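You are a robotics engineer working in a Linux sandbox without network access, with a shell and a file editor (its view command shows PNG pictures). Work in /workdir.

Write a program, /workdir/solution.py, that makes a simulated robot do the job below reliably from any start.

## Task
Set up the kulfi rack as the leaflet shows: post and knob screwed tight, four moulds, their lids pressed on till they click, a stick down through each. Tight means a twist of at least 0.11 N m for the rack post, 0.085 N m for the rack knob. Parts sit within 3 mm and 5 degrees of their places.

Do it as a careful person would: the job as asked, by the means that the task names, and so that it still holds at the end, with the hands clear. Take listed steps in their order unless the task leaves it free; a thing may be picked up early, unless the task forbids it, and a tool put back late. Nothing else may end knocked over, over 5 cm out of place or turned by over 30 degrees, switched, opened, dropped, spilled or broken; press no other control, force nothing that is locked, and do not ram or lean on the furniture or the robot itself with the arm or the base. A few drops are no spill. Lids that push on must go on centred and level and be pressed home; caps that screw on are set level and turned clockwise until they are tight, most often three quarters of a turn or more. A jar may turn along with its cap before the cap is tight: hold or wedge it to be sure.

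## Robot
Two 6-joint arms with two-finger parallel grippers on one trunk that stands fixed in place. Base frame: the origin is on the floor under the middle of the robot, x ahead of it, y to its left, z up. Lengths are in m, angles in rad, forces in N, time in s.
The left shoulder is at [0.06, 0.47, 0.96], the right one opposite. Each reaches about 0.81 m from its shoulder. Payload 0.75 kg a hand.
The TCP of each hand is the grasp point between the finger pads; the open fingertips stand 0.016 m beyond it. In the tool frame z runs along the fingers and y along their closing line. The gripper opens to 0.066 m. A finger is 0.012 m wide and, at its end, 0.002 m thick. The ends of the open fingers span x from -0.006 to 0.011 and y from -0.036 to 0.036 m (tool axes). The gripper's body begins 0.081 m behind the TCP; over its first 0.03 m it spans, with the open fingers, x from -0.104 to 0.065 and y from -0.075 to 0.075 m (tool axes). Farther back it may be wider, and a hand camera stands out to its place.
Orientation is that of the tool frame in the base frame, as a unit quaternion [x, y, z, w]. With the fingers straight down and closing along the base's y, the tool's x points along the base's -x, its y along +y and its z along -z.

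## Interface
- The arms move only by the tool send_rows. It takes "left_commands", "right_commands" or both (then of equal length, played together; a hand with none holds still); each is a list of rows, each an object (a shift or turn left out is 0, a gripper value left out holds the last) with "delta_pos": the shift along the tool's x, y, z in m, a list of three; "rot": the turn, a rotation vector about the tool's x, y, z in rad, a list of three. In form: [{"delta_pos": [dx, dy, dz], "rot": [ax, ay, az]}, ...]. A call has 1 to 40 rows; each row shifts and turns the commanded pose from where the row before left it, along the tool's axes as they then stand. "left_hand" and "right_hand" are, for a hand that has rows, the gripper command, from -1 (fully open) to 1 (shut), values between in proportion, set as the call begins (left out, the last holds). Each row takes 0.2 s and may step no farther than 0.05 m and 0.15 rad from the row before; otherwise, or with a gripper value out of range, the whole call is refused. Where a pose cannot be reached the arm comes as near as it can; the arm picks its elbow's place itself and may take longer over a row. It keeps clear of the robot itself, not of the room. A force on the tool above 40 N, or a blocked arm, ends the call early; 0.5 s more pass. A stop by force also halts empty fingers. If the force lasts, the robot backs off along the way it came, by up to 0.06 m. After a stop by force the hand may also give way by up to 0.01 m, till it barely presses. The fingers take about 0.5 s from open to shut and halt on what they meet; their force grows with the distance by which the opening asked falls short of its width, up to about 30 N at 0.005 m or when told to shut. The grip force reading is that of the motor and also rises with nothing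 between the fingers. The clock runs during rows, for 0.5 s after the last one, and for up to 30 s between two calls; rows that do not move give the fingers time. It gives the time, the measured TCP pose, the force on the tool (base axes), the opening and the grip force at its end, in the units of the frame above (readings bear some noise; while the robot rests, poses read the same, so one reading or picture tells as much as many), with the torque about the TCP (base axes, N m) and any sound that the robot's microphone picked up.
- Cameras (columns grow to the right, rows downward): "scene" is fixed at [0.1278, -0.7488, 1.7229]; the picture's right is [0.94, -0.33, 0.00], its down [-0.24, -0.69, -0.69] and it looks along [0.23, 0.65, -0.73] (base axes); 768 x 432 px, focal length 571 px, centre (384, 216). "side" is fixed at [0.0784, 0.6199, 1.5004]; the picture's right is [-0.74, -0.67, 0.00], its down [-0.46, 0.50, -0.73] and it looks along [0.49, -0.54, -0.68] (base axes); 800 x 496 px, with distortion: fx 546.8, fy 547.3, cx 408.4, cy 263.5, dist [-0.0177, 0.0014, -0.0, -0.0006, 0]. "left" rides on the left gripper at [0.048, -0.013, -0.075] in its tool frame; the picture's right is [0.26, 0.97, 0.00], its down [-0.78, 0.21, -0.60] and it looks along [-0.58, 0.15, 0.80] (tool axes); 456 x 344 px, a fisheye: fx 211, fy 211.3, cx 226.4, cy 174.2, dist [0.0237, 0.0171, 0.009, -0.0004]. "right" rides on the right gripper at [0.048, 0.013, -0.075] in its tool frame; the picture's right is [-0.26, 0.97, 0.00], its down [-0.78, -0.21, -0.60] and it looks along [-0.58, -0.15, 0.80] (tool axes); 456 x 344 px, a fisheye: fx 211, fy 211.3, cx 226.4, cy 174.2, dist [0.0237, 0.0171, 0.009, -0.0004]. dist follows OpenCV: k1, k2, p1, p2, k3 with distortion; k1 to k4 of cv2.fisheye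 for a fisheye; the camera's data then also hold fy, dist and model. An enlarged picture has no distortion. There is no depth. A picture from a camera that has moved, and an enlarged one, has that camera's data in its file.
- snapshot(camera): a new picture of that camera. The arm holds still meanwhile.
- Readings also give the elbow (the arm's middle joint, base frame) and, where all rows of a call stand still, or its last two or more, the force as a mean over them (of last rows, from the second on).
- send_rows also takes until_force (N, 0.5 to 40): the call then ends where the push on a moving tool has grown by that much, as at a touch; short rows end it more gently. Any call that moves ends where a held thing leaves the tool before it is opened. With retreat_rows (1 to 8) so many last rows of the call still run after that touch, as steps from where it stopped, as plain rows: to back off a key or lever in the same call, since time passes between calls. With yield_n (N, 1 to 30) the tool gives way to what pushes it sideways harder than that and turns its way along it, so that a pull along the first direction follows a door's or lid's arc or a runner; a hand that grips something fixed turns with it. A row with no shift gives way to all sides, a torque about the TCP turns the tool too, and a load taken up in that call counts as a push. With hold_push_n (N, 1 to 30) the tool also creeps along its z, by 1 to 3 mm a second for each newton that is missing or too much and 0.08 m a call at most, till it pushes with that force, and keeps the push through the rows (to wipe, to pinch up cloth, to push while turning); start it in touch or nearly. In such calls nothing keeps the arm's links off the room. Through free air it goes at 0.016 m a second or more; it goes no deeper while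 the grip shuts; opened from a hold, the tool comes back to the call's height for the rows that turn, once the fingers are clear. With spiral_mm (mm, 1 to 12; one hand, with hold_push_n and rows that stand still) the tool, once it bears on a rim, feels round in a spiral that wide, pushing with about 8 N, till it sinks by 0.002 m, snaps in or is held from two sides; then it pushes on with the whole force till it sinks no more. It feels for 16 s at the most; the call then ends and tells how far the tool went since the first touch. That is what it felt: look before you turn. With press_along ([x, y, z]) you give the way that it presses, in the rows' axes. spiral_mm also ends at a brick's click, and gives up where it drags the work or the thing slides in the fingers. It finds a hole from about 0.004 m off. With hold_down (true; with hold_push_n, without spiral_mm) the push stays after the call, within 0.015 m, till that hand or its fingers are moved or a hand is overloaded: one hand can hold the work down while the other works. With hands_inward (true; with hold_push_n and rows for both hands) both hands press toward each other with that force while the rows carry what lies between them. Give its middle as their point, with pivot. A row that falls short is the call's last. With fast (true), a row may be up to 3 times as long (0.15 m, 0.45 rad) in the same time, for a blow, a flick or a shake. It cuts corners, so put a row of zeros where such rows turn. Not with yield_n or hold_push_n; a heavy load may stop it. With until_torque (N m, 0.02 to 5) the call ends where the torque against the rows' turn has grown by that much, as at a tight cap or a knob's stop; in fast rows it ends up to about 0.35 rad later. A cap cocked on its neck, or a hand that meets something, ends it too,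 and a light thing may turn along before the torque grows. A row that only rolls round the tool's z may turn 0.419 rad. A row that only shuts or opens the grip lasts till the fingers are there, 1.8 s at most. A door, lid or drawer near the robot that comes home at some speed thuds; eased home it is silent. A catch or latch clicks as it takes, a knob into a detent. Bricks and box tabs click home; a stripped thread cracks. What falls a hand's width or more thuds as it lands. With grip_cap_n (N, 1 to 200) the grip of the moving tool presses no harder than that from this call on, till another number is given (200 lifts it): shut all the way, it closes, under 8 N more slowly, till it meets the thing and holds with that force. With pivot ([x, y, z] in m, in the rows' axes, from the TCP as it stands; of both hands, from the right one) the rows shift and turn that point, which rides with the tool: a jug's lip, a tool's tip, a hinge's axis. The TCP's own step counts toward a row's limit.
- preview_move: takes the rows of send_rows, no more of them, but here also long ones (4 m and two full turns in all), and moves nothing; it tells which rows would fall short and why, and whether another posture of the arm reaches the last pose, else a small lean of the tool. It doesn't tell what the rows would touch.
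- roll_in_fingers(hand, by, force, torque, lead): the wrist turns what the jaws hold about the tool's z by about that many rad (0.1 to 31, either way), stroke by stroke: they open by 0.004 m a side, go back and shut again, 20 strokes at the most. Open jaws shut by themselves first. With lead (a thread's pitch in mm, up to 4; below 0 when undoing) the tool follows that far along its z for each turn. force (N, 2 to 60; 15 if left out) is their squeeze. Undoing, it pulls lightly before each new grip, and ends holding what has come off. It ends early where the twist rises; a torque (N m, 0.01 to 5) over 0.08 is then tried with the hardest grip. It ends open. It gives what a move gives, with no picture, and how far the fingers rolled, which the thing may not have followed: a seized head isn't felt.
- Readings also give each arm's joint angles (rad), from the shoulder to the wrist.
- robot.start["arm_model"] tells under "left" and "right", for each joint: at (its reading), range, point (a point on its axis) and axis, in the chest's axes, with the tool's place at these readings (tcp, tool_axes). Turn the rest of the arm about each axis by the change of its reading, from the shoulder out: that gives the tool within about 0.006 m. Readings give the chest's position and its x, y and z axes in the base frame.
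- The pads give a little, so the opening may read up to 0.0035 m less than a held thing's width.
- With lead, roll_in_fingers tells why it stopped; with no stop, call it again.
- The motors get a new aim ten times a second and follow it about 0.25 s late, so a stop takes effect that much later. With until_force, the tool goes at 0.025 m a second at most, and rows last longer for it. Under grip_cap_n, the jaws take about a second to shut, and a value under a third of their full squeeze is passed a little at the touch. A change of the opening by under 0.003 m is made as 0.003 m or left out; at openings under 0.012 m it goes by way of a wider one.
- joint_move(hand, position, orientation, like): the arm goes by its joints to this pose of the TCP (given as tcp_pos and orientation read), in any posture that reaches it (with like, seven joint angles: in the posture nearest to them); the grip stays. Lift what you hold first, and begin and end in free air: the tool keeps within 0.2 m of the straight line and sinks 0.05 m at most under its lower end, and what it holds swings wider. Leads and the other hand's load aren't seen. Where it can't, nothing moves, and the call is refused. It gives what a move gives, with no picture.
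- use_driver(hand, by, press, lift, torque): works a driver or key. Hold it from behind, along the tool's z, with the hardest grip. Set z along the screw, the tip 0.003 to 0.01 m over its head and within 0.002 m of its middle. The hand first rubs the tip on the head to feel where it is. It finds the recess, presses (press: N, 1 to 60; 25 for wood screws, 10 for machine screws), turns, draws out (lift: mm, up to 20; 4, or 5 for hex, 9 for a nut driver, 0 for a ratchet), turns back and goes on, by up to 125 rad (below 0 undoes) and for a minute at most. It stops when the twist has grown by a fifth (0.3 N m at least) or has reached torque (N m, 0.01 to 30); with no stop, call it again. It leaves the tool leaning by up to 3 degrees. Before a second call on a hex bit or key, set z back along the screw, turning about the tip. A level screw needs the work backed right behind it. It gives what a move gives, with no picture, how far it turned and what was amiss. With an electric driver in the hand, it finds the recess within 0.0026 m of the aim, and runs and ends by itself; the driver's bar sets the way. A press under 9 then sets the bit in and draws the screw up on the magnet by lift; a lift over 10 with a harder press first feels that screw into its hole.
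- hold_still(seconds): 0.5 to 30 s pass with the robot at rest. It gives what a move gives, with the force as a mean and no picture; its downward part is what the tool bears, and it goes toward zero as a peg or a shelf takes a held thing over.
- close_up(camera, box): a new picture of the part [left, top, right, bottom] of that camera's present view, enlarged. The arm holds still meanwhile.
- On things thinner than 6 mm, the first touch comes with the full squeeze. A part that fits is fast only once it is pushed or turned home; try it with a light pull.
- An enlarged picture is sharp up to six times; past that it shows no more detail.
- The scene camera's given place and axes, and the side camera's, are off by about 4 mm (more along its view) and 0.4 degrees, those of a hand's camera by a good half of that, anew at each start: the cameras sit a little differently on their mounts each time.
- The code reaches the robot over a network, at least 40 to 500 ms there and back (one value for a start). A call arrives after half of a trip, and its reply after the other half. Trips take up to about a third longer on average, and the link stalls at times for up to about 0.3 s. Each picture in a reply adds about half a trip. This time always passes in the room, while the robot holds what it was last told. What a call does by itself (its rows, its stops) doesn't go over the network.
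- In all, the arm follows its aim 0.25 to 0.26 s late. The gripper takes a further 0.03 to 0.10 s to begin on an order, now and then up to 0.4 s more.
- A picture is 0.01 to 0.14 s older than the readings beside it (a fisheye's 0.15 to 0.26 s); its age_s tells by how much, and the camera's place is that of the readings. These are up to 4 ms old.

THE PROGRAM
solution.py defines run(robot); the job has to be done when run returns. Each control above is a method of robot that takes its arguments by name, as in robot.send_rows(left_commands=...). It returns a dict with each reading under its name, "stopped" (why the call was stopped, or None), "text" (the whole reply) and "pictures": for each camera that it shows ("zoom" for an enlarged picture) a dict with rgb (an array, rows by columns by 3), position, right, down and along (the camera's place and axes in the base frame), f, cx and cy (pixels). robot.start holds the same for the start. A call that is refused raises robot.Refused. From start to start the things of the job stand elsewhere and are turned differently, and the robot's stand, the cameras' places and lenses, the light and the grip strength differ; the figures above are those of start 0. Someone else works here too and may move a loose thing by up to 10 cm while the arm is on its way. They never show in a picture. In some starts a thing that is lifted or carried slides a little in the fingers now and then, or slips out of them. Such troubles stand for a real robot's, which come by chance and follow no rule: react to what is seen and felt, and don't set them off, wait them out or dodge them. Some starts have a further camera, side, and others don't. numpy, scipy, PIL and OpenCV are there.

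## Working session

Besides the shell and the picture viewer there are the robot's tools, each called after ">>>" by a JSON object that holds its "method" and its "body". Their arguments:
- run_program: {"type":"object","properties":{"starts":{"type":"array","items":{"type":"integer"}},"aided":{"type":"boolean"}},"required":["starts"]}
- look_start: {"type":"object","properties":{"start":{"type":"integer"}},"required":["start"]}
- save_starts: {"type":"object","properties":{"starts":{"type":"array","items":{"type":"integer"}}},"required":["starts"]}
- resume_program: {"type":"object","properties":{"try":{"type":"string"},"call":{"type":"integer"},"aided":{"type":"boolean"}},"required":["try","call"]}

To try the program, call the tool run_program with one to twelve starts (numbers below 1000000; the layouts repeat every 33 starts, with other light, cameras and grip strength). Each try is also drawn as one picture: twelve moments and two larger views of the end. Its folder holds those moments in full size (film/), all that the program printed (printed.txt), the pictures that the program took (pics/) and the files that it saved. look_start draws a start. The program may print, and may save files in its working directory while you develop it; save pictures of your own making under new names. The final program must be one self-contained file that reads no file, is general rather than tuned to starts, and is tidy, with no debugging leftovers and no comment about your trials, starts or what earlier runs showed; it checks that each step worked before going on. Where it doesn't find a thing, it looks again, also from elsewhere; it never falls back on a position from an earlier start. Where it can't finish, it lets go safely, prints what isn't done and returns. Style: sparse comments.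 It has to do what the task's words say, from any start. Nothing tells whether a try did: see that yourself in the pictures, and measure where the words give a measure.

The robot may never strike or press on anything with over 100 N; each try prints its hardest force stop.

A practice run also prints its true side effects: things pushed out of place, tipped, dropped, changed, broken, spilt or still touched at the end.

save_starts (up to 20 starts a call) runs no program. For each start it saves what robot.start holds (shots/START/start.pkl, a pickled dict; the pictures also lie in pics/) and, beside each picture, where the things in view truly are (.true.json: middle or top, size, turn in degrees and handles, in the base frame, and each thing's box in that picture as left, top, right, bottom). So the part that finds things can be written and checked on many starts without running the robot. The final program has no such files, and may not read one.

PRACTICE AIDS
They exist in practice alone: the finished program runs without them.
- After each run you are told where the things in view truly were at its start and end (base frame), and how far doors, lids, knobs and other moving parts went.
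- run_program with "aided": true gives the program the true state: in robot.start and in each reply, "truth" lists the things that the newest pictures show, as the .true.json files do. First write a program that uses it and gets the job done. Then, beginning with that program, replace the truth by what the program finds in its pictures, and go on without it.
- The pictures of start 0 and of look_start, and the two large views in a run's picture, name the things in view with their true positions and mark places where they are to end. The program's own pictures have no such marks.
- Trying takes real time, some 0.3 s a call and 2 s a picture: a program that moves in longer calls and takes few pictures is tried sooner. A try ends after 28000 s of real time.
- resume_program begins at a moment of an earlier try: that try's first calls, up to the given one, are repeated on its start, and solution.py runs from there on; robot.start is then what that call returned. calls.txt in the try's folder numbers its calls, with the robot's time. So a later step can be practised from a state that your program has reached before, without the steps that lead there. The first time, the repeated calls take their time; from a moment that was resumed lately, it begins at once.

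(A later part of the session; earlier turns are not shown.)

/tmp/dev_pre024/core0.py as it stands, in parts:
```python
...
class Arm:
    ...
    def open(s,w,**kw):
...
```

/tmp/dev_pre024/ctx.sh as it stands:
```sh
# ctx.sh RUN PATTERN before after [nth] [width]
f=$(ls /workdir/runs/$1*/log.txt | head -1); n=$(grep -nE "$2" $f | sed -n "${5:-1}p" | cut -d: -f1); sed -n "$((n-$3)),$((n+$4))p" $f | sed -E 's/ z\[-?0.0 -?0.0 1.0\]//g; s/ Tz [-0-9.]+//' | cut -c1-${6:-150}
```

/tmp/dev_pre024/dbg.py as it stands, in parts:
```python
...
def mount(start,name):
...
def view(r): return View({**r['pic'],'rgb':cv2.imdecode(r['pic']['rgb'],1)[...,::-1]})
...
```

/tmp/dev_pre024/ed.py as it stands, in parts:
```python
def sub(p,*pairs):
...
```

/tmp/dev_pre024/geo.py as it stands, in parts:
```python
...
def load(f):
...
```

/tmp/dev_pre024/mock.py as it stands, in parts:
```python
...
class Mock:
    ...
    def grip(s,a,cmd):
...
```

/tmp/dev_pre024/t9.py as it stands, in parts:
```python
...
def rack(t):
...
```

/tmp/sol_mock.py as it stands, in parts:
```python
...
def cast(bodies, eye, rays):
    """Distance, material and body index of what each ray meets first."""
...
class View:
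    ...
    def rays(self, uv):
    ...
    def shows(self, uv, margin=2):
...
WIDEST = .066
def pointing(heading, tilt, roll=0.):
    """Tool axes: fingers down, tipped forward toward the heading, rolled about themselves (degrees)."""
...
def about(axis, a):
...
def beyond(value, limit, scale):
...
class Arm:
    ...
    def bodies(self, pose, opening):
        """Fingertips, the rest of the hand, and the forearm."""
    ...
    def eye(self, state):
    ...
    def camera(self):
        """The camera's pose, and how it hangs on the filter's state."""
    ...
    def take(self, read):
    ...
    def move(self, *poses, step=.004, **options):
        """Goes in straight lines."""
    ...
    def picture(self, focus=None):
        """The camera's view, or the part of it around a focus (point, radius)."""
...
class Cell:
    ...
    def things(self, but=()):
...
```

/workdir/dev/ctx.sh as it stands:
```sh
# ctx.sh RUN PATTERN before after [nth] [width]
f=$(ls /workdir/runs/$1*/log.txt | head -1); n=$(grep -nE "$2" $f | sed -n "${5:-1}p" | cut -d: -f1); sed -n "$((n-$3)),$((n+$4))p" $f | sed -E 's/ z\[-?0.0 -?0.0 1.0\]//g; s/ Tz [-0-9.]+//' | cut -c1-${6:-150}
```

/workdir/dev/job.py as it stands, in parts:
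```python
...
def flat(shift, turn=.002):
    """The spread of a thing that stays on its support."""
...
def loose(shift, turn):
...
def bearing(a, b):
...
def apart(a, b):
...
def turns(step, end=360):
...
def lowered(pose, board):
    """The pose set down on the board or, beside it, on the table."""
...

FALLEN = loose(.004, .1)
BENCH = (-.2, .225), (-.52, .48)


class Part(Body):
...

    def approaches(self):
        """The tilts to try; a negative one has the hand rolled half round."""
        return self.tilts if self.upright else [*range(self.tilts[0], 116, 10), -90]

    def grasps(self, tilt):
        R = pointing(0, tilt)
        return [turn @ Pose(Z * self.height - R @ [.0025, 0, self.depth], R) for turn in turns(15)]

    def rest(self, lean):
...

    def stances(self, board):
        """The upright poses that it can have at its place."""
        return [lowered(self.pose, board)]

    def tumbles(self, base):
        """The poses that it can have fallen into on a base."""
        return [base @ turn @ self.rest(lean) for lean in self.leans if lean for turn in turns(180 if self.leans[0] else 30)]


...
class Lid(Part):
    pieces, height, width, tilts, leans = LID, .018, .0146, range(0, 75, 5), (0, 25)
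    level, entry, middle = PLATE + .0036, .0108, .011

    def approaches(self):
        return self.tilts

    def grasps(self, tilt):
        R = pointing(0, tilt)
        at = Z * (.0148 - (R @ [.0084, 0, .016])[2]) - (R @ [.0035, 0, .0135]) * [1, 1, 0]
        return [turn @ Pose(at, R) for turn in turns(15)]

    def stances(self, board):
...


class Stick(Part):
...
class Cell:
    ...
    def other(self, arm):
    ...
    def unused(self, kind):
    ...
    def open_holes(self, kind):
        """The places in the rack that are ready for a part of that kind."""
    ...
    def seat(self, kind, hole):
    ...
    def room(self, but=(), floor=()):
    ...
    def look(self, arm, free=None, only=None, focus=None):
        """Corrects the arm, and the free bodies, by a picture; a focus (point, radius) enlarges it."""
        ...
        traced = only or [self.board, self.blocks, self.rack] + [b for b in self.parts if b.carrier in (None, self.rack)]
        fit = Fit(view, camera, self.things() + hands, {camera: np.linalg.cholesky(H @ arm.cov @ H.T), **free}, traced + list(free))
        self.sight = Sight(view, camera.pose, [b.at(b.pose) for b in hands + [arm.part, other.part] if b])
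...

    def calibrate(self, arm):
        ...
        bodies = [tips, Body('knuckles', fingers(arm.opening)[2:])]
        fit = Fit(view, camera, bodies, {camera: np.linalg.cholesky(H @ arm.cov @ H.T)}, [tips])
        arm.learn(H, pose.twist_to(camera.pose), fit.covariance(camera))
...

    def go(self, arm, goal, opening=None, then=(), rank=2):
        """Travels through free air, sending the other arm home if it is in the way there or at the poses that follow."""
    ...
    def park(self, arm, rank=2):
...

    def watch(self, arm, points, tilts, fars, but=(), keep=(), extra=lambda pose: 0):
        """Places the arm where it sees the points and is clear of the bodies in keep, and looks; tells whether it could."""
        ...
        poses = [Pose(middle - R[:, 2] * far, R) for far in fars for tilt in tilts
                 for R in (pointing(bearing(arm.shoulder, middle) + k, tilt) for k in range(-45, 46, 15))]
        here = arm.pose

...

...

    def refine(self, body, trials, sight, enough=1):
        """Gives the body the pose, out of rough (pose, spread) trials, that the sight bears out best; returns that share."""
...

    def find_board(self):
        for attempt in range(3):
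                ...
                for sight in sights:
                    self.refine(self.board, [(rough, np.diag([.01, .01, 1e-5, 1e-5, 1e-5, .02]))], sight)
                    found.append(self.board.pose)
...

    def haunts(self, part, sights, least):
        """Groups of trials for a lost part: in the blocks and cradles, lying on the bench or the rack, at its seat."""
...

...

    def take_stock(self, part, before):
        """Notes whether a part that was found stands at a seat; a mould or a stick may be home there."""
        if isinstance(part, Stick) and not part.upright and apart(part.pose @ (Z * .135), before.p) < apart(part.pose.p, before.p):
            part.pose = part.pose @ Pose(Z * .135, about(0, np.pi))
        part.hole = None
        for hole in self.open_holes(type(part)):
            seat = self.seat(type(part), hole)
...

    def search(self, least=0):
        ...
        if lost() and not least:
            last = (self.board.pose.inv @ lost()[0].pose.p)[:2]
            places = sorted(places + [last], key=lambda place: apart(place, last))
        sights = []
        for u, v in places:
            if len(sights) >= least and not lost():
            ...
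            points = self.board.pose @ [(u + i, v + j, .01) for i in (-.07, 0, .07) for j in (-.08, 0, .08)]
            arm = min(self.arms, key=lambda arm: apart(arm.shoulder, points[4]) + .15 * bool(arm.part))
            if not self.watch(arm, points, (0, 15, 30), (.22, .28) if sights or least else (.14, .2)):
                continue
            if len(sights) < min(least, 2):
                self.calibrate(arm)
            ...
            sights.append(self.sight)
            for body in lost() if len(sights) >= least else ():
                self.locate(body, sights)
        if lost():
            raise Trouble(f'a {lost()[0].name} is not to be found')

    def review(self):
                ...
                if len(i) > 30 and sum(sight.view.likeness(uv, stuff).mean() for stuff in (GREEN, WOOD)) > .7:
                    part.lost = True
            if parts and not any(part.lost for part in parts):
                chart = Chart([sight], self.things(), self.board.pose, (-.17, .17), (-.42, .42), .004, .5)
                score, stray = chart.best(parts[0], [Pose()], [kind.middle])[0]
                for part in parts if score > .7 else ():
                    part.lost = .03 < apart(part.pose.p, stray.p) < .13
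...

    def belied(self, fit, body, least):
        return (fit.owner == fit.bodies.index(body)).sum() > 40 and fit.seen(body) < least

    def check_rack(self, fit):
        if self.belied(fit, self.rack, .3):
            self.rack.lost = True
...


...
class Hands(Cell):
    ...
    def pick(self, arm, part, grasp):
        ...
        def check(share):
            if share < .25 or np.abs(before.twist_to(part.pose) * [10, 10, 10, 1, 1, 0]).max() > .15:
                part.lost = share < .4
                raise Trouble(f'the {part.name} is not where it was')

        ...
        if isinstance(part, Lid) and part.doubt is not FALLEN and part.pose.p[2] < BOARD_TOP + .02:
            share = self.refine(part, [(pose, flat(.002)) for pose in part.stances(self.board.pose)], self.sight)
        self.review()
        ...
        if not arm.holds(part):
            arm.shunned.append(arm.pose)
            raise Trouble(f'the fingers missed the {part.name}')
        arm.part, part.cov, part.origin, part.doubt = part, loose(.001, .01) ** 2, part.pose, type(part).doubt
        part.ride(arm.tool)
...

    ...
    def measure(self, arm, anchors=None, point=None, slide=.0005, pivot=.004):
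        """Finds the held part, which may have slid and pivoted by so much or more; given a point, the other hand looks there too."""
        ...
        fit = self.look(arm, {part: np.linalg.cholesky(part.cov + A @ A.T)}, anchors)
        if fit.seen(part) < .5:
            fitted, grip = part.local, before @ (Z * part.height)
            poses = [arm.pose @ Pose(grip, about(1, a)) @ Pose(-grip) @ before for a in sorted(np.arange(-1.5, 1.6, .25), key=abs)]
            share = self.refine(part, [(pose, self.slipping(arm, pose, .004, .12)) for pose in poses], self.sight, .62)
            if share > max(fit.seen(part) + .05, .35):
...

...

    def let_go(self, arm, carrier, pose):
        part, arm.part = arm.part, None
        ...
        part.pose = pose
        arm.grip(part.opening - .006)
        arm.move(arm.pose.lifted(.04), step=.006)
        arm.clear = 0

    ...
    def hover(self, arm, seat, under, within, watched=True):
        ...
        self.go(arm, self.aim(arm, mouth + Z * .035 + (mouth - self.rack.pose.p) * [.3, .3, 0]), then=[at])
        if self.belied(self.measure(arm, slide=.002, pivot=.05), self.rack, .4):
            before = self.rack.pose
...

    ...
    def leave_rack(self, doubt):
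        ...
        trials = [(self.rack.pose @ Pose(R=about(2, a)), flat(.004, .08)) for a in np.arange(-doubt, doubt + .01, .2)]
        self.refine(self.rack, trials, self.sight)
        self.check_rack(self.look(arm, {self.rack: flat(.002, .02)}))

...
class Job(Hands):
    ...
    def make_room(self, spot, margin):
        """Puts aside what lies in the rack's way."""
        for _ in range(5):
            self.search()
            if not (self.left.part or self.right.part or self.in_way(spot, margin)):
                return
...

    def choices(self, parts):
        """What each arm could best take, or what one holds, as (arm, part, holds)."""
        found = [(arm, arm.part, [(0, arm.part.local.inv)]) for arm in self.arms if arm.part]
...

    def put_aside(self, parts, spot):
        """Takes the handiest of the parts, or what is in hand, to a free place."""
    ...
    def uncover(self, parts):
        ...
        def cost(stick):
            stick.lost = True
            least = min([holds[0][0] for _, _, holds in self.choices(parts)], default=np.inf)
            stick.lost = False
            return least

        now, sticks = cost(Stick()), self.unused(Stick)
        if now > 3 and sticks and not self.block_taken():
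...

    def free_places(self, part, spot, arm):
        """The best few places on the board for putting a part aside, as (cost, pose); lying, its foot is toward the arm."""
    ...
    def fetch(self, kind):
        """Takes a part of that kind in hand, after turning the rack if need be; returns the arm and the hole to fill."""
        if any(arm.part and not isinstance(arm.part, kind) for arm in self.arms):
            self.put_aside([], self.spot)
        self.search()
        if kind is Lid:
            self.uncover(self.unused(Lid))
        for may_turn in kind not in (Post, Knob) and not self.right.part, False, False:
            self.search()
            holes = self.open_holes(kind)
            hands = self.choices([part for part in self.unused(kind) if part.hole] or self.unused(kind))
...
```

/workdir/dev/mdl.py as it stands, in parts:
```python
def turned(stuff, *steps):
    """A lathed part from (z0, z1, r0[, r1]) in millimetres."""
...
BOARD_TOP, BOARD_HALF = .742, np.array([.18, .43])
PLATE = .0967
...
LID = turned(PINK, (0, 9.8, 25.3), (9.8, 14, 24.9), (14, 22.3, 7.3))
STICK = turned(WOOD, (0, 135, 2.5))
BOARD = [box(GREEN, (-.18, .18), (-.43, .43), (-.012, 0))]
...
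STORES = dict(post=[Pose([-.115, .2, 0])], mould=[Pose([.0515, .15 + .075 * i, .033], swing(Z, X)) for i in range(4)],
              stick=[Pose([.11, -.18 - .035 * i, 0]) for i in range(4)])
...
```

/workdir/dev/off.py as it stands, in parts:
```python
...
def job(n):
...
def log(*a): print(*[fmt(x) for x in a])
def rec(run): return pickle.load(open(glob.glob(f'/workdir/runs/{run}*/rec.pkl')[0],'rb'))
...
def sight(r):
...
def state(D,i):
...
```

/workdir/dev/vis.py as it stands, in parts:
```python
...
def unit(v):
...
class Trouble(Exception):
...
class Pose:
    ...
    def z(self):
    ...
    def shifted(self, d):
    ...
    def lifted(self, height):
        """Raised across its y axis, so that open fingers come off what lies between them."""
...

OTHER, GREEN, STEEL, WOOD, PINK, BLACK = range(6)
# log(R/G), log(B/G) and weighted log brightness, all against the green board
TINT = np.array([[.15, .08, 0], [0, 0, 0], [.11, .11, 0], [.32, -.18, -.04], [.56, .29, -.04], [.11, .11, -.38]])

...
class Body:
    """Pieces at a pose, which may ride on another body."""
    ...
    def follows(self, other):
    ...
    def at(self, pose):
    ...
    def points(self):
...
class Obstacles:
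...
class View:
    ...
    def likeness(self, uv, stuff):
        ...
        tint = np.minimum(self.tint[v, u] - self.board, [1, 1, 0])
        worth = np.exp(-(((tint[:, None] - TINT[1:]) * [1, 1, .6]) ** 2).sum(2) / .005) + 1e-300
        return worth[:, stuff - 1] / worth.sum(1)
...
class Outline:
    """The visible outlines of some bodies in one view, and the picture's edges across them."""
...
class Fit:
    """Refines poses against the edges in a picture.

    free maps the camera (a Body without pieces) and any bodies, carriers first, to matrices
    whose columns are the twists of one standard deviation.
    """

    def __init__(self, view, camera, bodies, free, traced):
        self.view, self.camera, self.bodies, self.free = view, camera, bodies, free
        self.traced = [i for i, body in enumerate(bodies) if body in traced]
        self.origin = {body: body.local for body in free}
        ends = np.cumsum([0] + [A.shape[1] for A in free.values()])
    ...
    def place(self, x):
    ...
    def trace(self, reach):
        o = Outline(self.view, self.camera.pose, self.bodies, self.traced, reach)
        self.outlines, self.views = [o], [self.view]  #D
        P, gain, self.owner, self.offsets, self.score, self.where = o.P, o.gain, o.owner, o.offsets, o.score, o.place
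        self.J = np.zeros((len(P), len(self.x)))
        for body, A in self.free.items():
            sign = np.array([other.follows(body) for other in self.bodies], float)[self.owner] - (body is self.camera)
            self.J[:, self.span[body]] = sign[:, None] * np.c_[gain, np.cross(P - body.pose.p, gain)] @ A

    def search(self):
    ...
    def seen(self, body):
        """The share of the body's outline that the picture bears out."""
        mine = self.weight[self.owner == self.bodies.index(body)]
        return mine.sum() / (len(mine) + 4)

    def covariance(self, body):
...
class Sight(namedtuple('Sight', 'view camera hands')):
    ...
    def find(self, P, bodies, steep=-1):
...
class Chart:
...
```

View /tmp/a.png

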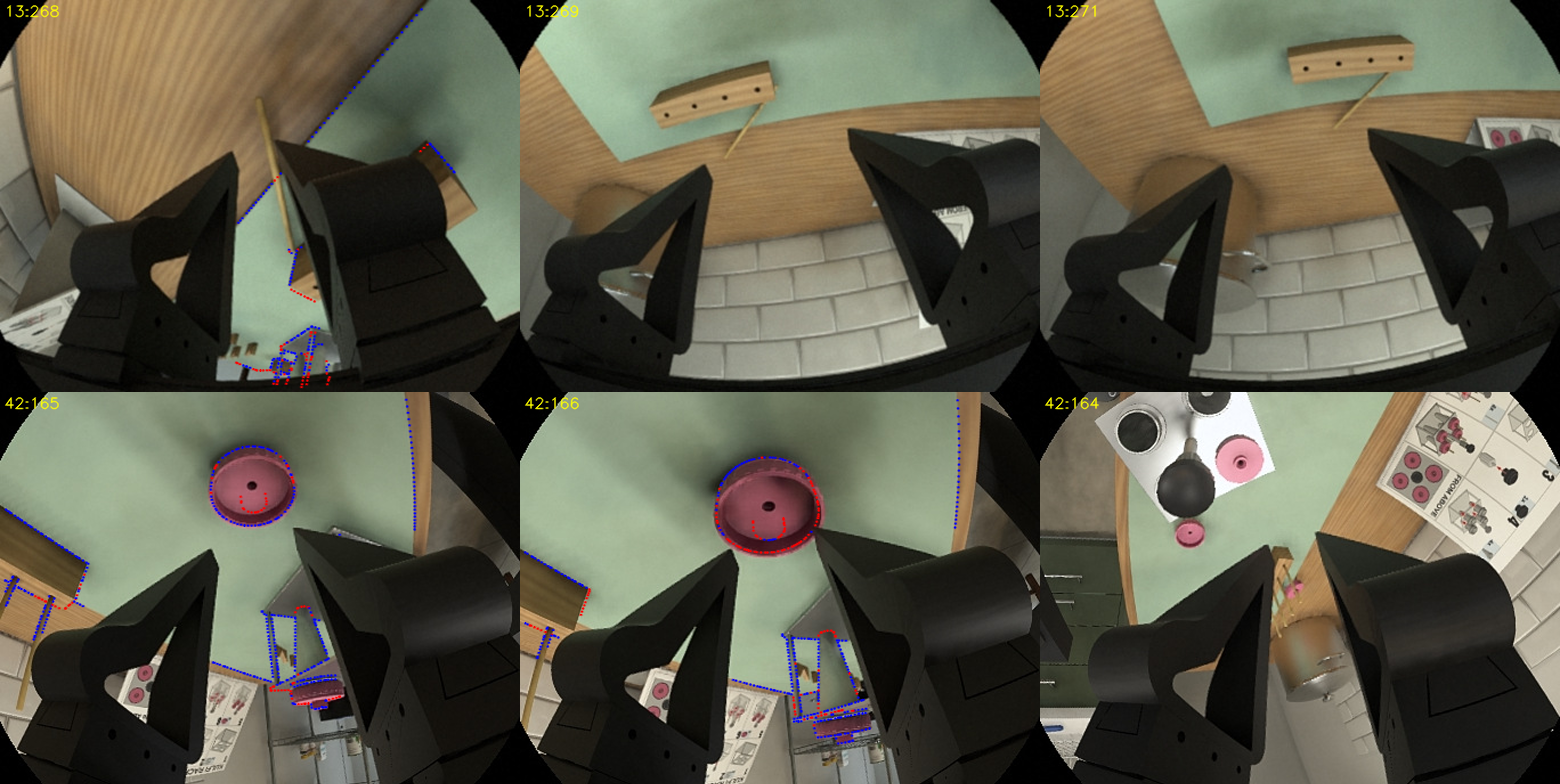

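```bash
cd /workdir; for a in "62 1" "62 2" "1 1" "17 1" "17 2"; do set -- $a; echo "== $1"; sh dev/ctx.sh 025_start$1 'lid is not where' 4 6 $2 140 | grep -v '^ \. \|go miss\|^  found'; done; for a in "13 1" "16 1" "17 1" "17 2"; do set -- $a; echo "== $1"; sh dev/ctx.sh 025_start$1 'mould is not where' 5 0 $2 140 | grep -v '^ \. \|go miss\|^  found'; done
```

```text
== 62
pic 10 r  [0.5 -0.3 -2.6] [-0.4 -0.1 0.2] 534 0.64 (lid <[326.0 -63.1 739.2] z[-0.087 0.173 0.981]> 81 0.56)
TROUBLE the lid is not where it was
spot [386.1 -107.7 742] (0.664 0.487)
## clear lid <[326.0 -63.1 739.2] z[-0.087 0.173 0.981]> right <[315.6 -242.4 742.0]> 0.36
pic 11 r  [3.2 0 -2.2] [0 0.4 0.4] 571 0.62 (lid <[323.8 -60.7 739.9] z[0.02 0.004 1.0]> 96 0.74)
TROUBLE the lid is not where it was
== 62
## clear lid <[326.0 -63.1 739.2] z[-0.087 0.173 0.981]> right <[315.6 -242.4 742.0]> 0.36
pic 11 r  [3.2 0 -2.2] [0 0.4 0.4] 571 0.62 (lid <[323.8 -60.7 739.9] z[0.02 0.004 1.0]> 96 0.74)
TROUBLE the lid is not where it was
spot [386.1 -107.7 742] (0.664 0.487)
## clear lid <[323.8 -60.7 739.9] z[0.02 0.004 1.0]> right <[315.6 -242.4 742.0]> 0.365
pic 12 r  [1.4 0.4 -0.4] [0.1 0.1 -0.1] 518 0.68 (lid <[327.5 -62.5 740.2] z[-0.121 0.096 0.988]> 97 0.7)
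== 1
plan Lid right 1.67e-16 ((0.7 r) (0.1 r) (0.1 r) (0.2 r))
pic 110 r  [-3.3 -1.2 -0.2] [0 0.3 0.1] 357 0.67 (lid <[336.1 -369.6 742.3] z[0.036 0.012 0.999]> 100 0.66)
TROUBLE the lid is not where it was
plan Lid right 0.000657 ((1.2 r) (0.2 r) (0.2 r) (0.3 r))
pic 111 r  [0.1 1.3 0.4] [0.2 0.2 0.2] 530 0.64 (lid <[336.6 -368.6 742.1] z[-0.016 -0.124 0.992]> 82 0.7)
== 17
pic 8 r  [-0.7 1.6 1.2] [-0.2 0.5 -0.1] 565 0.67 (lid <[476.6 -136.3 742.4]> 100 0.71)
  refine lid <[476.6 -136.3 742.1]> (0.71)
pic 9 r  [-0.1 0.6 0.4] [-0.1 0 0] 571 0.5 (lid <[476.6 -136.3 742.1]> 109 0)
TROUBLE the lid is not where it was
watch right 4.22 False
pic 10 r  [0.7 -0.4 -0.7] [-0.2 0 -0.1] 772 0.66
== 17
plan Lid right 1.1 ((1.2 r) (1.2 r))
pic 159 r  [-1.2 2.7 0.9] [-0.3 0 0] 694 0.69 (lid <[540.8 -279.9 743.0] z[0.043 -0.1 0.994]> 89 0.65)
TROUBLE the lid is not where it was
plan Lid right 0.225 ((0.3 r) (0.3 r))
pic 160 r  [0 0.5 0.6] [0.1 0.1 0] 473 0.65 (lid <[540.6 -280.0 743.2] z[0.057 -0.11 0.992]> 95 0.69)
pic 161 r  [-0.3 0.3 -0.9] [0 0.1 0] 450 0.7 (lid <[540.6 -280.6 742.6] z[0.036 -0.086 0.996]> 97 0.6)
== 13
pic 124 l  [0 0.2 -0.9] [0.1 0 0] 557 0.58 (mould <[528.5 109.2 773.2] z[0.975 0.031 0.22]> 143 0.25)
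pic 125 l  [-0.1 0.1 0.5] [0 0 0] 574 0.55 (mould <[528.1 109.6 774.1] z[0.963 0.021 0.267]> 161 0.21)
TROUBLE the mould is not where it was
== 16
pic 103 r  [0 0.6 0] [0 0 0] 976 0.69 (rack <[376.5 -117.7 741.1] z[0.001 0.004 1.0]> 212 0.82)
plan Mould left 1.89 ((4.8 l))
pic 104 l  [0.8 -1.1 -0.4] [-0.1 0 0] 215 0.66 (mould <[492.7 157.2 769.5] z[0.998 0.027 -0.051]> 137 0.52)
TROUBLE the mould is not where it was
== 17
pic 108 r  [0.3 -0.4 0] [0 0 0] 965 0.7 (rack <[360.5 -96.3 741.5] z[0.002 0.003 1.0]> 232 0.75)
plan Mould left 0.987 ((1.6 l))
pic 109 l  [-0.5 0.3 -0.2] [0 0 0] 222 0.43 (mould <[437.8 209.1 760.2] z[0.964 0.014 0.266]> 128 0.12)
TROUBLE the mould is not where it was
== 17
  refine mould <[333.5 -49.7 838.1] z[0.002 0.003 1.0]> (-0.05)
plan Mould left 0.987 ((1.6 l))
pic 111 l  [-1.4 0 -1] [0 0 0] 352 0.51 (mould <[365.1 162.3 771.8] z[-0.299 -0.937 -0.18]> 142 0.23)
TROUBLE the mould is not where it was
```

```bash
cd /workdir; cat > /tmp/t.py <<'E'
exec(open('/workdir/dev/off.py').read())
for d in sorted(glob.glob('/workdir/runs/025_*')):
    D=pickle.load(open(d+'/rec.pkl','rb')); acc={}
    for i,r in enumerate(D['rec']):
        if 'bodies' not in r or r['zoom'] or i%3 or i<4: continue
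        J=state(D,i); s=sight(r); B=J.things()+s.hands
        uv=np.mgrid[4:452:2,4:340:2].reshape(2,-1).T.astype(float); uv=uv[s.view.shows(uv)]
        far,st,wh=cast(B,s.camera.p,s.view.rays(uv)@s.camera.R.T)
        im=np.full((344,456),-1); nm=np.array([b.name for b in B]+['none'])[wh]
        for n in('stick','table','blocks','cradles'):
            m=np.zeros((172,228),np.uint8); k=(nm==n)&(far<(.2 if n=='stick' else .4)); m[(uv[k,1]//2).astype(int),(uv[k,0]//2).astype(int)]=1
            m=cv2.erode(m,np.ones((3,3) if n=='stick' else (5,5),np.uint8)); v,u=np.nonzero(m)
            if len(u)>10: acc.setdefault(n,[]).append(np.median(s.view.tint[2*v,2*u]-s.view.board,0))
        if len(acc.get('stick',[]))>8: break
    print(d[-8:],*[f"{n} {np.median(a,0).round(2)} sd{np.std(a,0)[:2].round(2)}" for n,a in acc.items() if n!='cradles'])
E
OMP_NUM_THREADS=1 python3 /tmp/t.py
```

```text
5_start1 blocks [ 0.29 -0.23 -0.19] sd[0.03 0.06] table [ 0.33 -0.18 -0.09] sd[0.02 0.03] stick [ 0.31 -0.33 -0.26] sd[0.02 0.03]
_start13 blocks [ 0.3  -0.24 -0.16] sd[0.02 0.06] table [ 0.34 -0.19 -0.08] sd[0.02 0.02] stick [ 0.3  -0.31 -0.21] sd[0.03 0.03]
_start14 table [ 0.32 -0.16 -0.34] sd[0.01 0.03] blocks [ 0.3  -0.2  -0.13] sd[0.01 0.05] stick [ 0.27 -0.34 -0.07] sd[0. 0.]
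start144 blocks [ 0.29 -0.22 -0.2 ] sd[0.03 0.06] table [ 0.32 -0.2  -0.12] sd[0.01 0.03]
_start16 blocks [ 0.31 -0.23 -0.15] sd[0.03 0.04] table [ 0.33 -0.19 -0.09] sd[0.01 0.03] stick [ 0.31 -0.33 -0.18] sd[0.05 0.09]
_start17 table [ 0.33 -0.2  -0.06] sd[0.01 0.02] blocks [ 0.32 -0.21 -0.14] sd[0.02 0.04] stick [ 0.31 -0.34 -0.12] sd[0.03 0.04]
5_start4 blocks [ 0.3  -0.27 -0.2 ] sd[0.02 0.05] table [ 0.34 -0.19 -0.09] sd[0.01 0.03] stick [ 0.32 -0.35 -0.2 ] sd[0.02 0.03]
_start42 blocks [ 0.32 -0.27 -0.24] sd[0.02 0.03] table [ 0.34 -0.17 -0.11] sd[0.01 0.03]
_start53 blocks [ 0.31 -0.17 -0.09] sd[0.02 0.01] table [ 0.33 -0.18 -0.21] sd[0.01 0.  ]
_start62 blocks [ 0.3  -0.24 -0.14] sd[0.02 0.05] table [ 0.33 -0.19 -0.08] sd[0.01 0.02] stick [ 0.3  -0.32 -0.18] sd[0.03 0.07]
5_start7 blocks [ 0.32 -0.23 -0.18] sd[0.02 0.04] table [ 0.34 -0.18 -0.09] sd[0.01 0.02] stick [ 0.31 -0.31 -0.17] sd[0.02 0.01]
5_start8 table [ 0.32 -0.16 -0.14] sd[0.01 0.05] blocks [ 0.3  -0.18 -0.08] sd[0.01 0.04]
```

```bash
cd /workdir; sh dev/ctx.sh 025_start7 'stick has turned' 12 26 1 170 | grep -v 'go miss\|^  found' | cut -c1-170; sh dev/ctx.sh 025_start16 'right arm was stopped' 8 22 1 190 | grep -v 'go miss\|^  found\|refine'; python3 dev/m.py 3 520 025_start7:274o,275o,276o
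```

```text
 . 1260 r send 2 [607.2 -233.4 760.3] lag [-2 1 -3] F [9 5 10] op 17.3 0
at grasp [0.96 0.63 1.29 4.62 -5.3 2.6]
 . 1261 r send 4 open 0.000 [606.5 -233.5 758.9] lag [-3 1 -5] F [2 1 7] op 3.6 33
 . 1264 r send 11 [605.7 -234.6 814.5] lag [-9 -3 -34] F [0 0 -6] op 3.6 33
pic 274 r  [0.5 0.3 0.3] [0 0 0] 43 0.88 (stick <[612.9 -355.4 800.8] z[-0.031 0.999 0.025]> 10 0.64)
 . 1270 l send 27 [300.8 419.9 1043] lag [2 -1 -5] F [9 -4 3] op 65.9 0
 . 1278 r send 36 [309.6 -163.3 1018] lag [-2 -1 -4] F [-5 -3 3] op 3.6 32
pic 275 r  [0.8 0.1 0.6] [0 -0.1 0] 76 0.85 (stick <[312.6 -150.6 898.1] z[-0.021 -0.007 1.0]> 13 0.41)
  refine stick <[306.7 -256.9 956.3] z[0.019 0.848 0.529]> (0.38 0.43 0.43 0.4 0.41 0.41 0.26 0.47 0.36 0.17 0.19 0.12 0.24)
pic 276 r  [0.1 0.1 0.1] [0 0 0] 81 0.83 (stick <[307.1 -256.7 956.4] z[0.016 0.848 0.53]> 15 0.35)
TROUBLE the stick has turned in the fingers
plan Stick right 0 ()
TROUBLE no way to put a part aside
plan Stick right 0 ()
TROUBLE no way to put a part aside
plan Stick right 0 ()
TROUBLE no way to put a part aside
plan Stick right 0 ()
TROUBLE no way to put a part aside
plan Stick right 0 ()
TROUBLE no way to put a part aside
plan Stick right 0 ()
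TROUBLE no way to put a part aside
plan Stick right 0 ()
TROUBLE no way to put a part aside
 . 1285 r send 22 [611.9 -238.8 808] lag [-1 2 -1] F [-7 0 8] op 4.7 33
pic 277 r  [0 -1.2 -0.1] [0 0 0.1] 335 0.6 (stick <[616.8 -351.7 801.4] z[-0.06 0.997 0.04]> 52 0.2)
  refine stick <[650.9 -342.3 776.5] z[-0.319 0.918 0.237]> (0.56 0.44 0.69)
pic 278 r  [0.2 0 -0.2] [0 0 0] 301 0.69 (stick <[651.7 -342.1 776.5] z[-0.324 0.916 0.237]> 16 0.71)
TROUBLE the stick has turned in the fingers
 . 1288 r send 11 [605 -242.4 802.8] lag [0 -1 -2] F [-1 -2 4] op 3.6 33
pic 279 r  [0.8 -0.7 -2.6] [-0.1 -0.1 0.1] 124 0.76 (stick <[613.6 -357.5 793.4] z[-0.033 0.999 0.02]> 11 0.57)
 . 1291 r send 13 [611.4 -243.8 794.4] lag [4 -4 31] F [-4 1 3] op 3.2 33 stopped in row 11 (right hand): the force on the tool passed its limit at 40 N (the readings are
TROUBLE the right arm was stopped
 . 1292 r sync True [610.9 -243.8 794.1] lag [-5 -1 -15] F [0 0 1] op 3.2 33
 . 71 r send 4 [312.5 139.3 885] lag [-2 -2 -12] F [-10 -21 0] op 20.8 34
 . 74 r send 4 open 0.000 [312.8 140.2 885.5] lag [-2 -1 -11] F [-2 -1 3] op 0 26
TROUBLE the post has left the fingers
 . 76 r sync True [312.7 139.8 885.2] lag [-2 -2 -24] F [5 11 0] op 0 26
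 . 78 r send 4 open 0.020 [312.6 138.7 882.1] lag [-2 -4 -27] F [7 18 0] op 20.1 0
 . 79 r send 4 [311.6 136.5 890.7] lag [-3 -5 -42] F [0 -1 -8] op 20.1 0
watch left 3.11 False
 . 81 r send 35 [313.7 139.3 950.1] lag [9 564 -90] F [8 18 0] op 20.1 0 right hand out of reach, approached as far as the arm can: row 2 (row 2: the arm would meet the other arm; short by 0
TROUBLE the right arm was stopped
 . 82 r sync True [313.8 139.6 950.2] lag [-1 -1 -23] F [5 16 3] op 20.1 0
watch left 3.11 False
no way (0.0128 0.042) hand [1.15 0.94 0.72 0.12 0.87 -0.21] [0.21 -0.3 1.92 -0.01 1.34 0.04]
 . 88 l send 24 [300.3 420.4 1042] lag [1 0 -3] F [9 -1 5] op 66 0
 . 94 r send 22 [299.9 -419.9 1040] lag [2 1 -5] F [9 5 3] op 20.1 0
 . 98 l send 16 open 0.066 [311 143.9 890.3] lag [-3 6 -6] F [-7 9 1] op 66 0
pic 13 l  [-2.7 0.6 -1.3] [0 0.1 -0.1] 564 0.77
watch left 0 True
pic 14 l  [0 -0.1 -0.1] [0 0 0] 563 0.76
```

View /tmp/a.png

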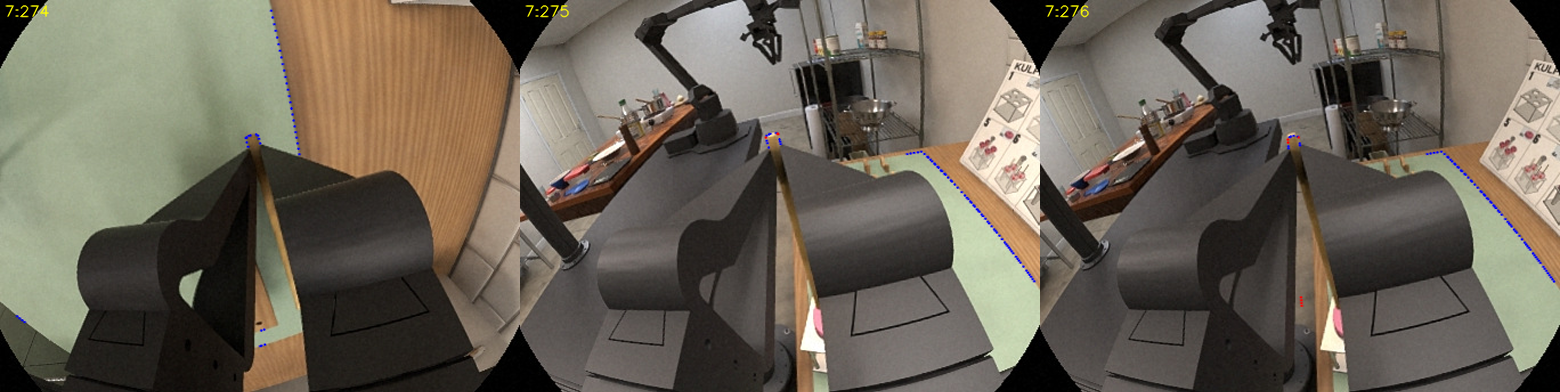

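```bash
cd /workdir; cp -r dev /tmp/dev_025; cat > /tmp/e.py <<'E'
exec(open('/workdir/dev/ed.py').read())
sub('vis.py',
("OTHER, GREEN, STEEL, WOOD, PINK, BLACK = range(6)","OTHER, GREEN, STEEL, WOOD, PINK, BLACK, BAMBOO = range(7)"),
("[.56, .29, -.04], [.11, .11, -.38]])","[.56, .29, -.04], [.11, .11, -.38],\n                 [.29, -.32, -.06]])"),
("""        worth = np.exp(-(((tint[:, None] - TINT[1:]) *""","""        if stuff == BAMBOO:
            return np.clip(tint @ [-4.6, -8, 0], 0, 1) * np.clip(tint[:, 0] / .12, 0, 1)
        worth = np.exp(-(((tint[:, None] - TINT[GREEN:BAMBOO]) *"""),
('''    """Refines poses against the edges in a picture.

    free maps the camera (a Body without pieces) and any bodies, carriers first, to matrices
    whose columns are the twists of one standard deviation.
    """

    def __init__(self, view, camera, bodies, free, traced):
        self.view, self.camera, self.bodies, self.free = view, camera, bodies, free
        self.traced = [i for i, body in enumerate(bodies) if body in traced]
''','''    """Refines poses against the edges in some shots, each a (view, camera, bodies); a camera is a Body without pieces.

    free maps cameras and bodies, carriers first, to matrices whose columns are the twists of one standard deviation.
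    """

    def __init__(self, shots, free, traced):
        self.shots, self.free, (_, self.camera, self.bodies) = shots, free, shots[0]
        self.traced = [i for i, body in enumerate(self.bodies) if body in traced]
'''),
("""        o = Outline(self.view, self.camera.pose, self.bodies, self.traced, reach)
        self.outlines, self.views = [o], [self.view]  #D
        P, gain, self.owner, self.offsets, self.score, self.where = o.P, o.gain, o.owner, o.offsets, o.score, o.place
        self.J = np.zeros((len(P), len(self.x)))
        for body, A in self.free.items():
            sign = np.array([other.follows(body) for other in self.bodies], float)[self.owner] - (body is self.camera)
""","""        outlines = [Outline(view, camera.pose, bodies, self.traced, reach) for view, camera, bodies in self.shots]
        self.outlines = outlines  #D
        P, gain, self.owner, self.score, self.where = (np.concatenate([getattr(outline, name) for outline in outlines])
                                                       for name in ('P', 'gain', 'owner', 'score', 'place'))
        self.shot = np.repeat(range(len(outlines)), [len(outline.P) for outline in outlines])
        self.offsets, self.J = outlines[0].offsets, np.zeros((len(P), len(self.x)))
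        for body, A in self.free.items():
            sign = (np.array([other.follows(body) for other in self.bodies], float)[self.owner]
                    - np.array([camera is body for _, camera, _ in self.shots])[self.shot])
"""),
('''        """The share of the body's outline that the picture bears out."""
        mine = self.weight[self.owner == self.bodies.index(body)]
        return mine.sum() / (len(mine) + 4)
''','''        """The share of the body's outline that the pictures bear out."""
        weights = [self.weight[(self.owner == self.bodies.index(body)) & (self.shot == i)] for i in range(len(self.shots))]
        return np.mean([mine.sum() / (len(mine) + 4) for mine in weights])

    def belies(self, body, least):
        return (self.owner == self.bodies.index(body)).sum() > 40 and self.seen(body) < least
'''))
sub('mdl.py',("STICK = turned(WOOD","STICK = turned(BAMBOO"))
s=open('/workdir/dev/job.py').read()
a=s.index("    def refine(self, body, trials"); b=s.index("    def find_board")
s=s[:a]+'''    def refine(self, body, trials, sights, enough=1, flaw=lambda: 0):
        """Gives the body the pose, out of rough (pose, spread) trials, that the sights bear out best; returns that share."""
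        found, body.lost = [], False
        for body.pose, spread in trials:
            shots = [(sight.view, Body('camera', [], sight.camera),
                      self.things() + [other for other in sight.hands if other.pieces is not body.pieces]) for sight in sights]
            fit = Fit(shots, {**{camera: loose(.0005, .001) for _, camera, _ in shots}, body: spread}, [body])
            found.append((fit.seen(body) - flaw(), body.pose))
            if found[-1][0] > enough:
                break
        share, body.pose = max(found, key=lambda trial: trial[0])
        log('  refine', len(sights), body.name, body.pose, [round(float(f[0]), 2) for f in found])  #D
        return share

'''+s[b:]
a=s.index("    def haunts(self"); b=s.index("    def take_stock")
s=s[:a]+'''    def haunts(self, part, sights, least, fallen):
        """Groups of trials for a lost part, each with the doubt that it leaves: in its store, on the bench or the rack, at a seat."""
        kind, board, rest = type(part), self.board.pose, part.rest(part.leans[0])
        yield from (([(board @ store, kind.doubt)], kind.doubt) for store in STORES.get(part.name, []))
        if kind is Stick:
            yield [(pose, kind.doubt) for pose in part.stances(board)], kind.doubt
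        tops = [(board, (-.2, .195 if part.pieces[0].stuff == STEEL else .225), (-.52, .48))]
        if fallen and not self.rack.lost:
            tops.append((self.rack.pose.shifted(Z * PLATE), (-.075, .075), (-.075, .075)))
        for top, xs, ys in tops:
            rests = [turn @ rest for turn in turns(7.5 if part.leans[0] else 360)]
            for score, part.pose in Chart(sights, self.things(), top, xs, ys).best(part, rests, [part.middle], 3):
                log('  found', part.name, score, part.pose)  #D
                base = lowered(part.pose @ rest.inv, top)
                if score > least and not part.leans[0]:
                    yield [(pose, flat(.003)) for pose in part.stances(top)], kind.doubt
                if score > least and fallen:
                    spread = np.c_[loose(.004, .1), np.r_[unit(sights[0].camera.p - base.p) * .012, 0, 0, 0]]
                    yield [(pose, spread) for pose in part.tumbles(base)], FALLEN
        for hole in self.open_holes(kind) if fallen and not self.rack.lost else ():
            yield [(self.seat(kind, hole), loose(.003, .08))], FALLEN

    def afloat(self, body):
        """What speaks against a pose in which the body rests on nothing, or has sunk into the bench."""
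        gap = max(Obstacles(self.things([body])).gap([body]), -Obstacles([self.board, self.table]).gap([body]))
        return 25 * max(gap - .002, 0)

    def second_sight(self, arm, body, first, sights):
        """A sight of a lost body from another side than the first, out of these or a new one."""
        P, axis = body.points[::9], body.pose.z * (abs(body.pose.z[2]) < .7)
        side = lambda eye: unit((eye - P.mean(0)) @ (np.eye(3) - np.outer(axis, axis)))
        alike = lambda eye: side(eye) @ side(first.camera.p)
        for sight in sights:
            if alike(sight.camera.p) < .92 and len(sight.find(P, self.things())[0]) > .7 * len(P):
                return sight
        if self.watch(arm, P, (0, 20, 40), (.1, .16), extra=lambda pose: beyond(alike(pose @ arm.mount.p), .82, .06), wide=75):
            sights.append(self.sight)
            return self.sight

    def locate(self, body, sights, least=.4, arm=None):
        """Looks in the sights for a thing that is lost. Given an arm to look from a second side, the thing may have fallen over."""
        before, best, more = body.pose, (.38, None, None), []
        alike = [other.pose @ (Z * other.height) for other in self.things() if other.name == body.name]
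        new = lambda pose: all(np.linalg.norm(pose @ (Z * body.height) - p) > .015 for p in alike)
        if body is self.rack:
            chart = Chart(sights, self.things(), self.board.pose, (-.18, .18), (-.43, .43))
            nearest = lambda pose: max((pose @ turn for turn in turns(90)), key=lambda pose: np.trace(pose.R @ before.R.T))
            groups = [([(nearest(pose), flat(.006, .08))], None)
                      for score, pose in chart.best(body, turns(7.5, 90), [.003, PLATE - .001], 2) if score > .2]
        else:
            groups = self.haunts(body, sights, least, bool(arm))
        for trials, doubt in groups:
            if not new(trials[0][0]):
                continue
            P = body.at(trials[0][0]).points[::9]
            first = max(sights, key=lambda sight: len(sight.find(P, self.things())[0]) / np.linalg.norm(sight.camera.p - P[0]))
            share, body.lost = self.refine(body, trials, [first], .6), True
            second = arm and share > .3 and self.second_sight(arm, body, first, more)
            if second:
                share, body.lost = self.refine(body, trials, [first, second], .66, partial(self.afloat, body)), True
            if share > best[0] and new(body.pose):
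                best = share, body.pose, doubt
            if best[0] > (.58 if second else .55):
                break
        body.pose, body.doubt, body.lost = best[1] or before, best[2], not best[1]
        if isinstance(body, Part) and not body.lost:
            self.take_stock(body, before)

'''+s[b:]
open('/workdir/dev/job.py','w').write(s)
sub('job.py',
("""FALLEN = loose(.004, .1)
BENCH = (-.2, .225), (-.52, .48)
""","""FALLEN = np.diag([.002, .002, .0005, .012, .012, .03])
"""),
("turns(180 if self.leans[0] else 30)]","turns(180 if self.leans[0] else 45 if lean < 180 else 360)]"),
("for lean in self.leans if lean for turn","for lean in self.leans if lean for turn"),
("""        fit = Fit(view, camera, self.things() + hands, {camera""","""        fit = Fit([(view, camera, self.things() + hands)], {camera"""),
("fit = Fit(view, camera, bodies, {camera: np.linalg.cholesky(H @ arm.cov @ H.T)}, [tips])","fit = Fit([(view, camera, bodies)], {camera: np.linalg.cholesky(H @ arm.cov @ H.T)}, [tips])"),
("1e-5, 1e-5, 1e-5, .02]))], sight)","1e-5, 1e-5, 1e-5, .02]))], [sight])"),
("keep=(), extra=lambda pose: 0):","keep=(), extra=lambda pose: 0, wide=45):"),
("for k in range(-45, 46, 15))]","for k in range(-wide, wide + 1, 15))]"),
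("""            last = (self.board.pose.inv @ lost()[0].pose.p)[:2]
            places = sorted(places + [last], key=lambda place: apart(place, last))
        sights = []
""","""            last = np.clip((self.board.pose.inv @ lost()[0].pose.p)[:2], -BOARD_HALF, BOARD_HALF)
            places = sorted(places + [last], key=lambda place: apart(place, last))
        sights = []
"""),
("""            arm = min(self.arms, key=lambda arm: apart(arm.shoulder, points[4]) + .15 * bool(arm.part))
            if not""","""            arm = min(self.arms, key=lambda arm: apart(arm.shoulder, points[4]) + .15 * bool(arm.part))
            if len(sights) >= least and apart(self.other(arm).pose.p, points[4]) < .25:
                self.park(self.other(arm))
            if not"""),
("""            for body in lost() if len(sights) >= least else ():
                self.locate(body, sights)
""","""            for body in lost() if len(sights) == least else ():
                self.locate(body, sights)
            for body in lost() if len(sights) > least else ():
                self.locate(body, sights[-1:], .3, arm)
"""),
("""    def belied(self, fit, body, least):
        return (fit.owner == fit.bodies.index(body)).sum() > 40 and fit.seen(body) < least

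""",""),
("if self.belied(fit, self.rack, .3):","if fit.belies(self.rack, .3):"),
("if self.belied(self.measure(arm, slide=.002, pivot=.05), self.rack, .4):","if self.measure(arm, slide=.002, pivot=.05).belies(self.rack, .4):"),
("part.stances(self.board.pose)], self.sight)","part.stances(self.board.pose)], [self.sight])"),
("                part.lost = share < .4\n","                part.lost = share < .4 or part.doubt is FALLEN\n"),
("""            arm.shunned.append(arm.pose)
            raise Trouble(f'the fingers missed the {part.name}')""","""            arm.shunned.append(arm.pose)
            part.lost = True
            raise Trouble(f'the fingers missed the {part.name}')"""),
("        if fit.seen(part) < .5:\n","        if fit.belies(part, .5):\n"),
("for pose in poses], self.sight, .62)","for pose in poses], [self.sight], .62)"),
("self.refine(self.rack, trials, self.sight)","self.refine(self.rack, trials, [self.sight])"),
("""        part.lost = True
        self.look(arm)
        self.locate(part, [self.sight])
""","""        part.lost = True
        self.look(arm)
        if part.upright:
            self.locate(part, [self.sight])
"""),
("""    pieces, height, width, tilts, leans = LID, .018, .0146, range(0, 75, 5), (0, 25)
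    level, entry, middle = PLATE + .0036, .0108, .011

    def approaches(self):
        return self.tilts

    def grasps(self, tilt):
        R = pointing(0, tilt)
""","""    \"\"\"It is gripped by its boss or, overturned, by its rim.\"\"\"
    pieces, depth, tilts, leans = LID, .008, range(0, 75, 5), (0, 180, 155, 25, 90)
    level, entry, middle, overturned = PLATE + .0036, .0108, .011, False
    height = property(lambda self: .005 if self.overturned else .018)
    width = property(lambda self: .0506 if self.overturned else .0146)

    def approaches(self):
        return self.tilts if not self.overturned else (135, -140, 155, -160) if self.pose.z[2] < -.7 else (120, 90, 60, -90)

    def grasps(self, tilt):
        if self.overturned:
            return super().grasps(tilt)
        R = pointing(0, tilt)
"""),
("""    def stances(self, board):
        \"\"\"In the post's block""","""    def approaches(self):
        return self.tilts if self.upright else (20, 30, 40, 50, -60, -75, -90)

    def reversed(self):
        return self.pose @ Pose(Z * .135, about(0, np.pi))

    def stances(self, board):
        \"\"\"In the post's block"""),
("""apart(part.pose @ (Z * .135), before.p) < apart(part.pose.p, before.p):
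            part.pose = part.pose @ Pose(Z * .135, about(0, np.pi))
        part.hole = None
""","""apart(part.reversed().p, before.p) < apart(part.pose.p, before.p):
            part.pose = part.reversed()
        part.hole, part.overturned = None, not part.upright
"""),
("""        for _ in range(5):
            self.search()
            if not (self.left.part""","""        for _ in range(5):
            self.set_right()
            if not (self.left.part"""),
("""    def choices(self, parts):
""","""    def set_right(self):
        \"\"\"Finds what is lost, turns overturned lids back and settles which end of a lying stick to take.\"\"\"
        for _ in range(4):
            self.search()
            held = [arm.part for arm in self.arms if arm.part]
            lids = [part for part in held or self.unused(Lid) if isinstance(part, Lid) and part.overturned]
            if not lids:
                break
            self.turn_over(lids[0])
        else:
            raise Trouble('a lid lies overturned')
        for stick in [stick for stick in self.unused(Stick) if not (stick.upright or held)]:
            first, cost, stick.pose = stick.pose, self.effort([stick]), stick.reversed()
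            if cost <= self.effort([stick]) + 2:
                stick.pose = first

    def turn_over(self, lid):
        \"\"\"Takes a lid by its rim and lets it go just over the board, as nearly upright as the hand can bring it.\"\"\"
        if self.effort([lid]) == np.inf:
            lid.lost = True
            raise Trouble('no way to take an overturned lid')
        arm, _, holds = min(self.choices([lid]), key=lambda choice: choice[2][0][0])
        if not arm.part:
            self.pick(arm, lid, holds[0][1])
        places = [place.p for _, place in self.free_places(lid, self.spot, arm)]
        poses = [Pose(p + Z * height - R @ (lid.local @ (Z * lid.middle)), R)
                 for p, height, skew, tilt, roll in product(places[:4], (.03, .045, .06, .075), range(-60, 61, 30), range(0, 100, 10), (0, 180))
                 for R in [pointing(bearing(arm.shoulder, p) + skew, tilt, roll)]]
        cost = lambda pose: beyond(np.arccos((pose @ lid.local).z[2]), .5, .25) + 40 * ((pose @ lid.local).p[2] - BOARD_TOP)
        pose = self.room([lid]).best(arm, poses, WIDEST, (0, .03), cost)[0]
        if not pose:
            raise Trouble('no room to turn a lid over')
        log('## turn over', pose @ lid.local, pose)  #D
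        self.go(arm, pose.shifted(Z * .04), then=[pose])
        self.look(arm)
        arm.move(pose)
        lid.lost = True
        self.let_go(arm, None, lid.pose, WIDEST)

    def effort(self, parts):
        return min([holds[0][0] for _, _, holds in self.choices(parts)], default=np.inf)

    def choices(self, parts):
"""),
("""            least = min([holds[0][0] for _, _, holds in self.choices(parts)], default=np.inf)
            stick.lost = False
""","""            least, stick.lost = self.effort(parts), False
"""),
("        now, sticks = cost(Stick()), self.unused(Stick)","        now, sticks = self.effort(parts), self.unused(Stick)"),
("    def let_go(self, arm, carrier, pose):","    def let_go(self, arm, carrier, pose, opening=None):"),
("        arm.grip(part.opening - .006)\n        arm.move(arm.pose.lifted(.04)","        arm.grip(opening or part.opening - .006)\n        arm.move(arm.pose.lifted(.04)"),
("""        if any(arm.part and not isinstance(arm.part, kind) for arm in self.arms):
            self.put_aside([], self.spot)
        self.search()
""","""        self.set_right()
        if any(arm.part and not isinstance(arm.part, kind) for arm in self.arms):
            self.put_aside([], self.spot)
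            self.set_right()
"""),
("""False, False:
            self.search()
""","""False, False:
            self.set_right()
"""),
)
E
python3 /tmp/e.py; grep -n "FALLEN\|self.search()" dev/job.py; sh dev/mk.sh; grep -n "Fit(\|WOOD\|TINT" dev/mock.py dev/off.py dev/dbg.py
```

```text
30:FALLEN = np.diag([.002, .002, .0005, .012, .012, .03])
48:        return min(self.width + (.012 if self.doubt is FALLEN else .02), .06)
306:                    yield [(pose, spread) for pose in part.tumbles(base)], FALLEN
308:            yield [(self.seat(kind, hole), loose(.003, .08))], FALLEN
470:                part.lost = share < .4 or part.doubt is FALLEN
476:        if isinstance(part, Lid) and part.doubt is not FALLEN and part.pose.p[2] < BOARD_TOP + .02:
681:            self.search()
785:        self.search()
838:                    part.lost = part.doubt is FALLEN
919:        self.search()
1010:        self.search()
```

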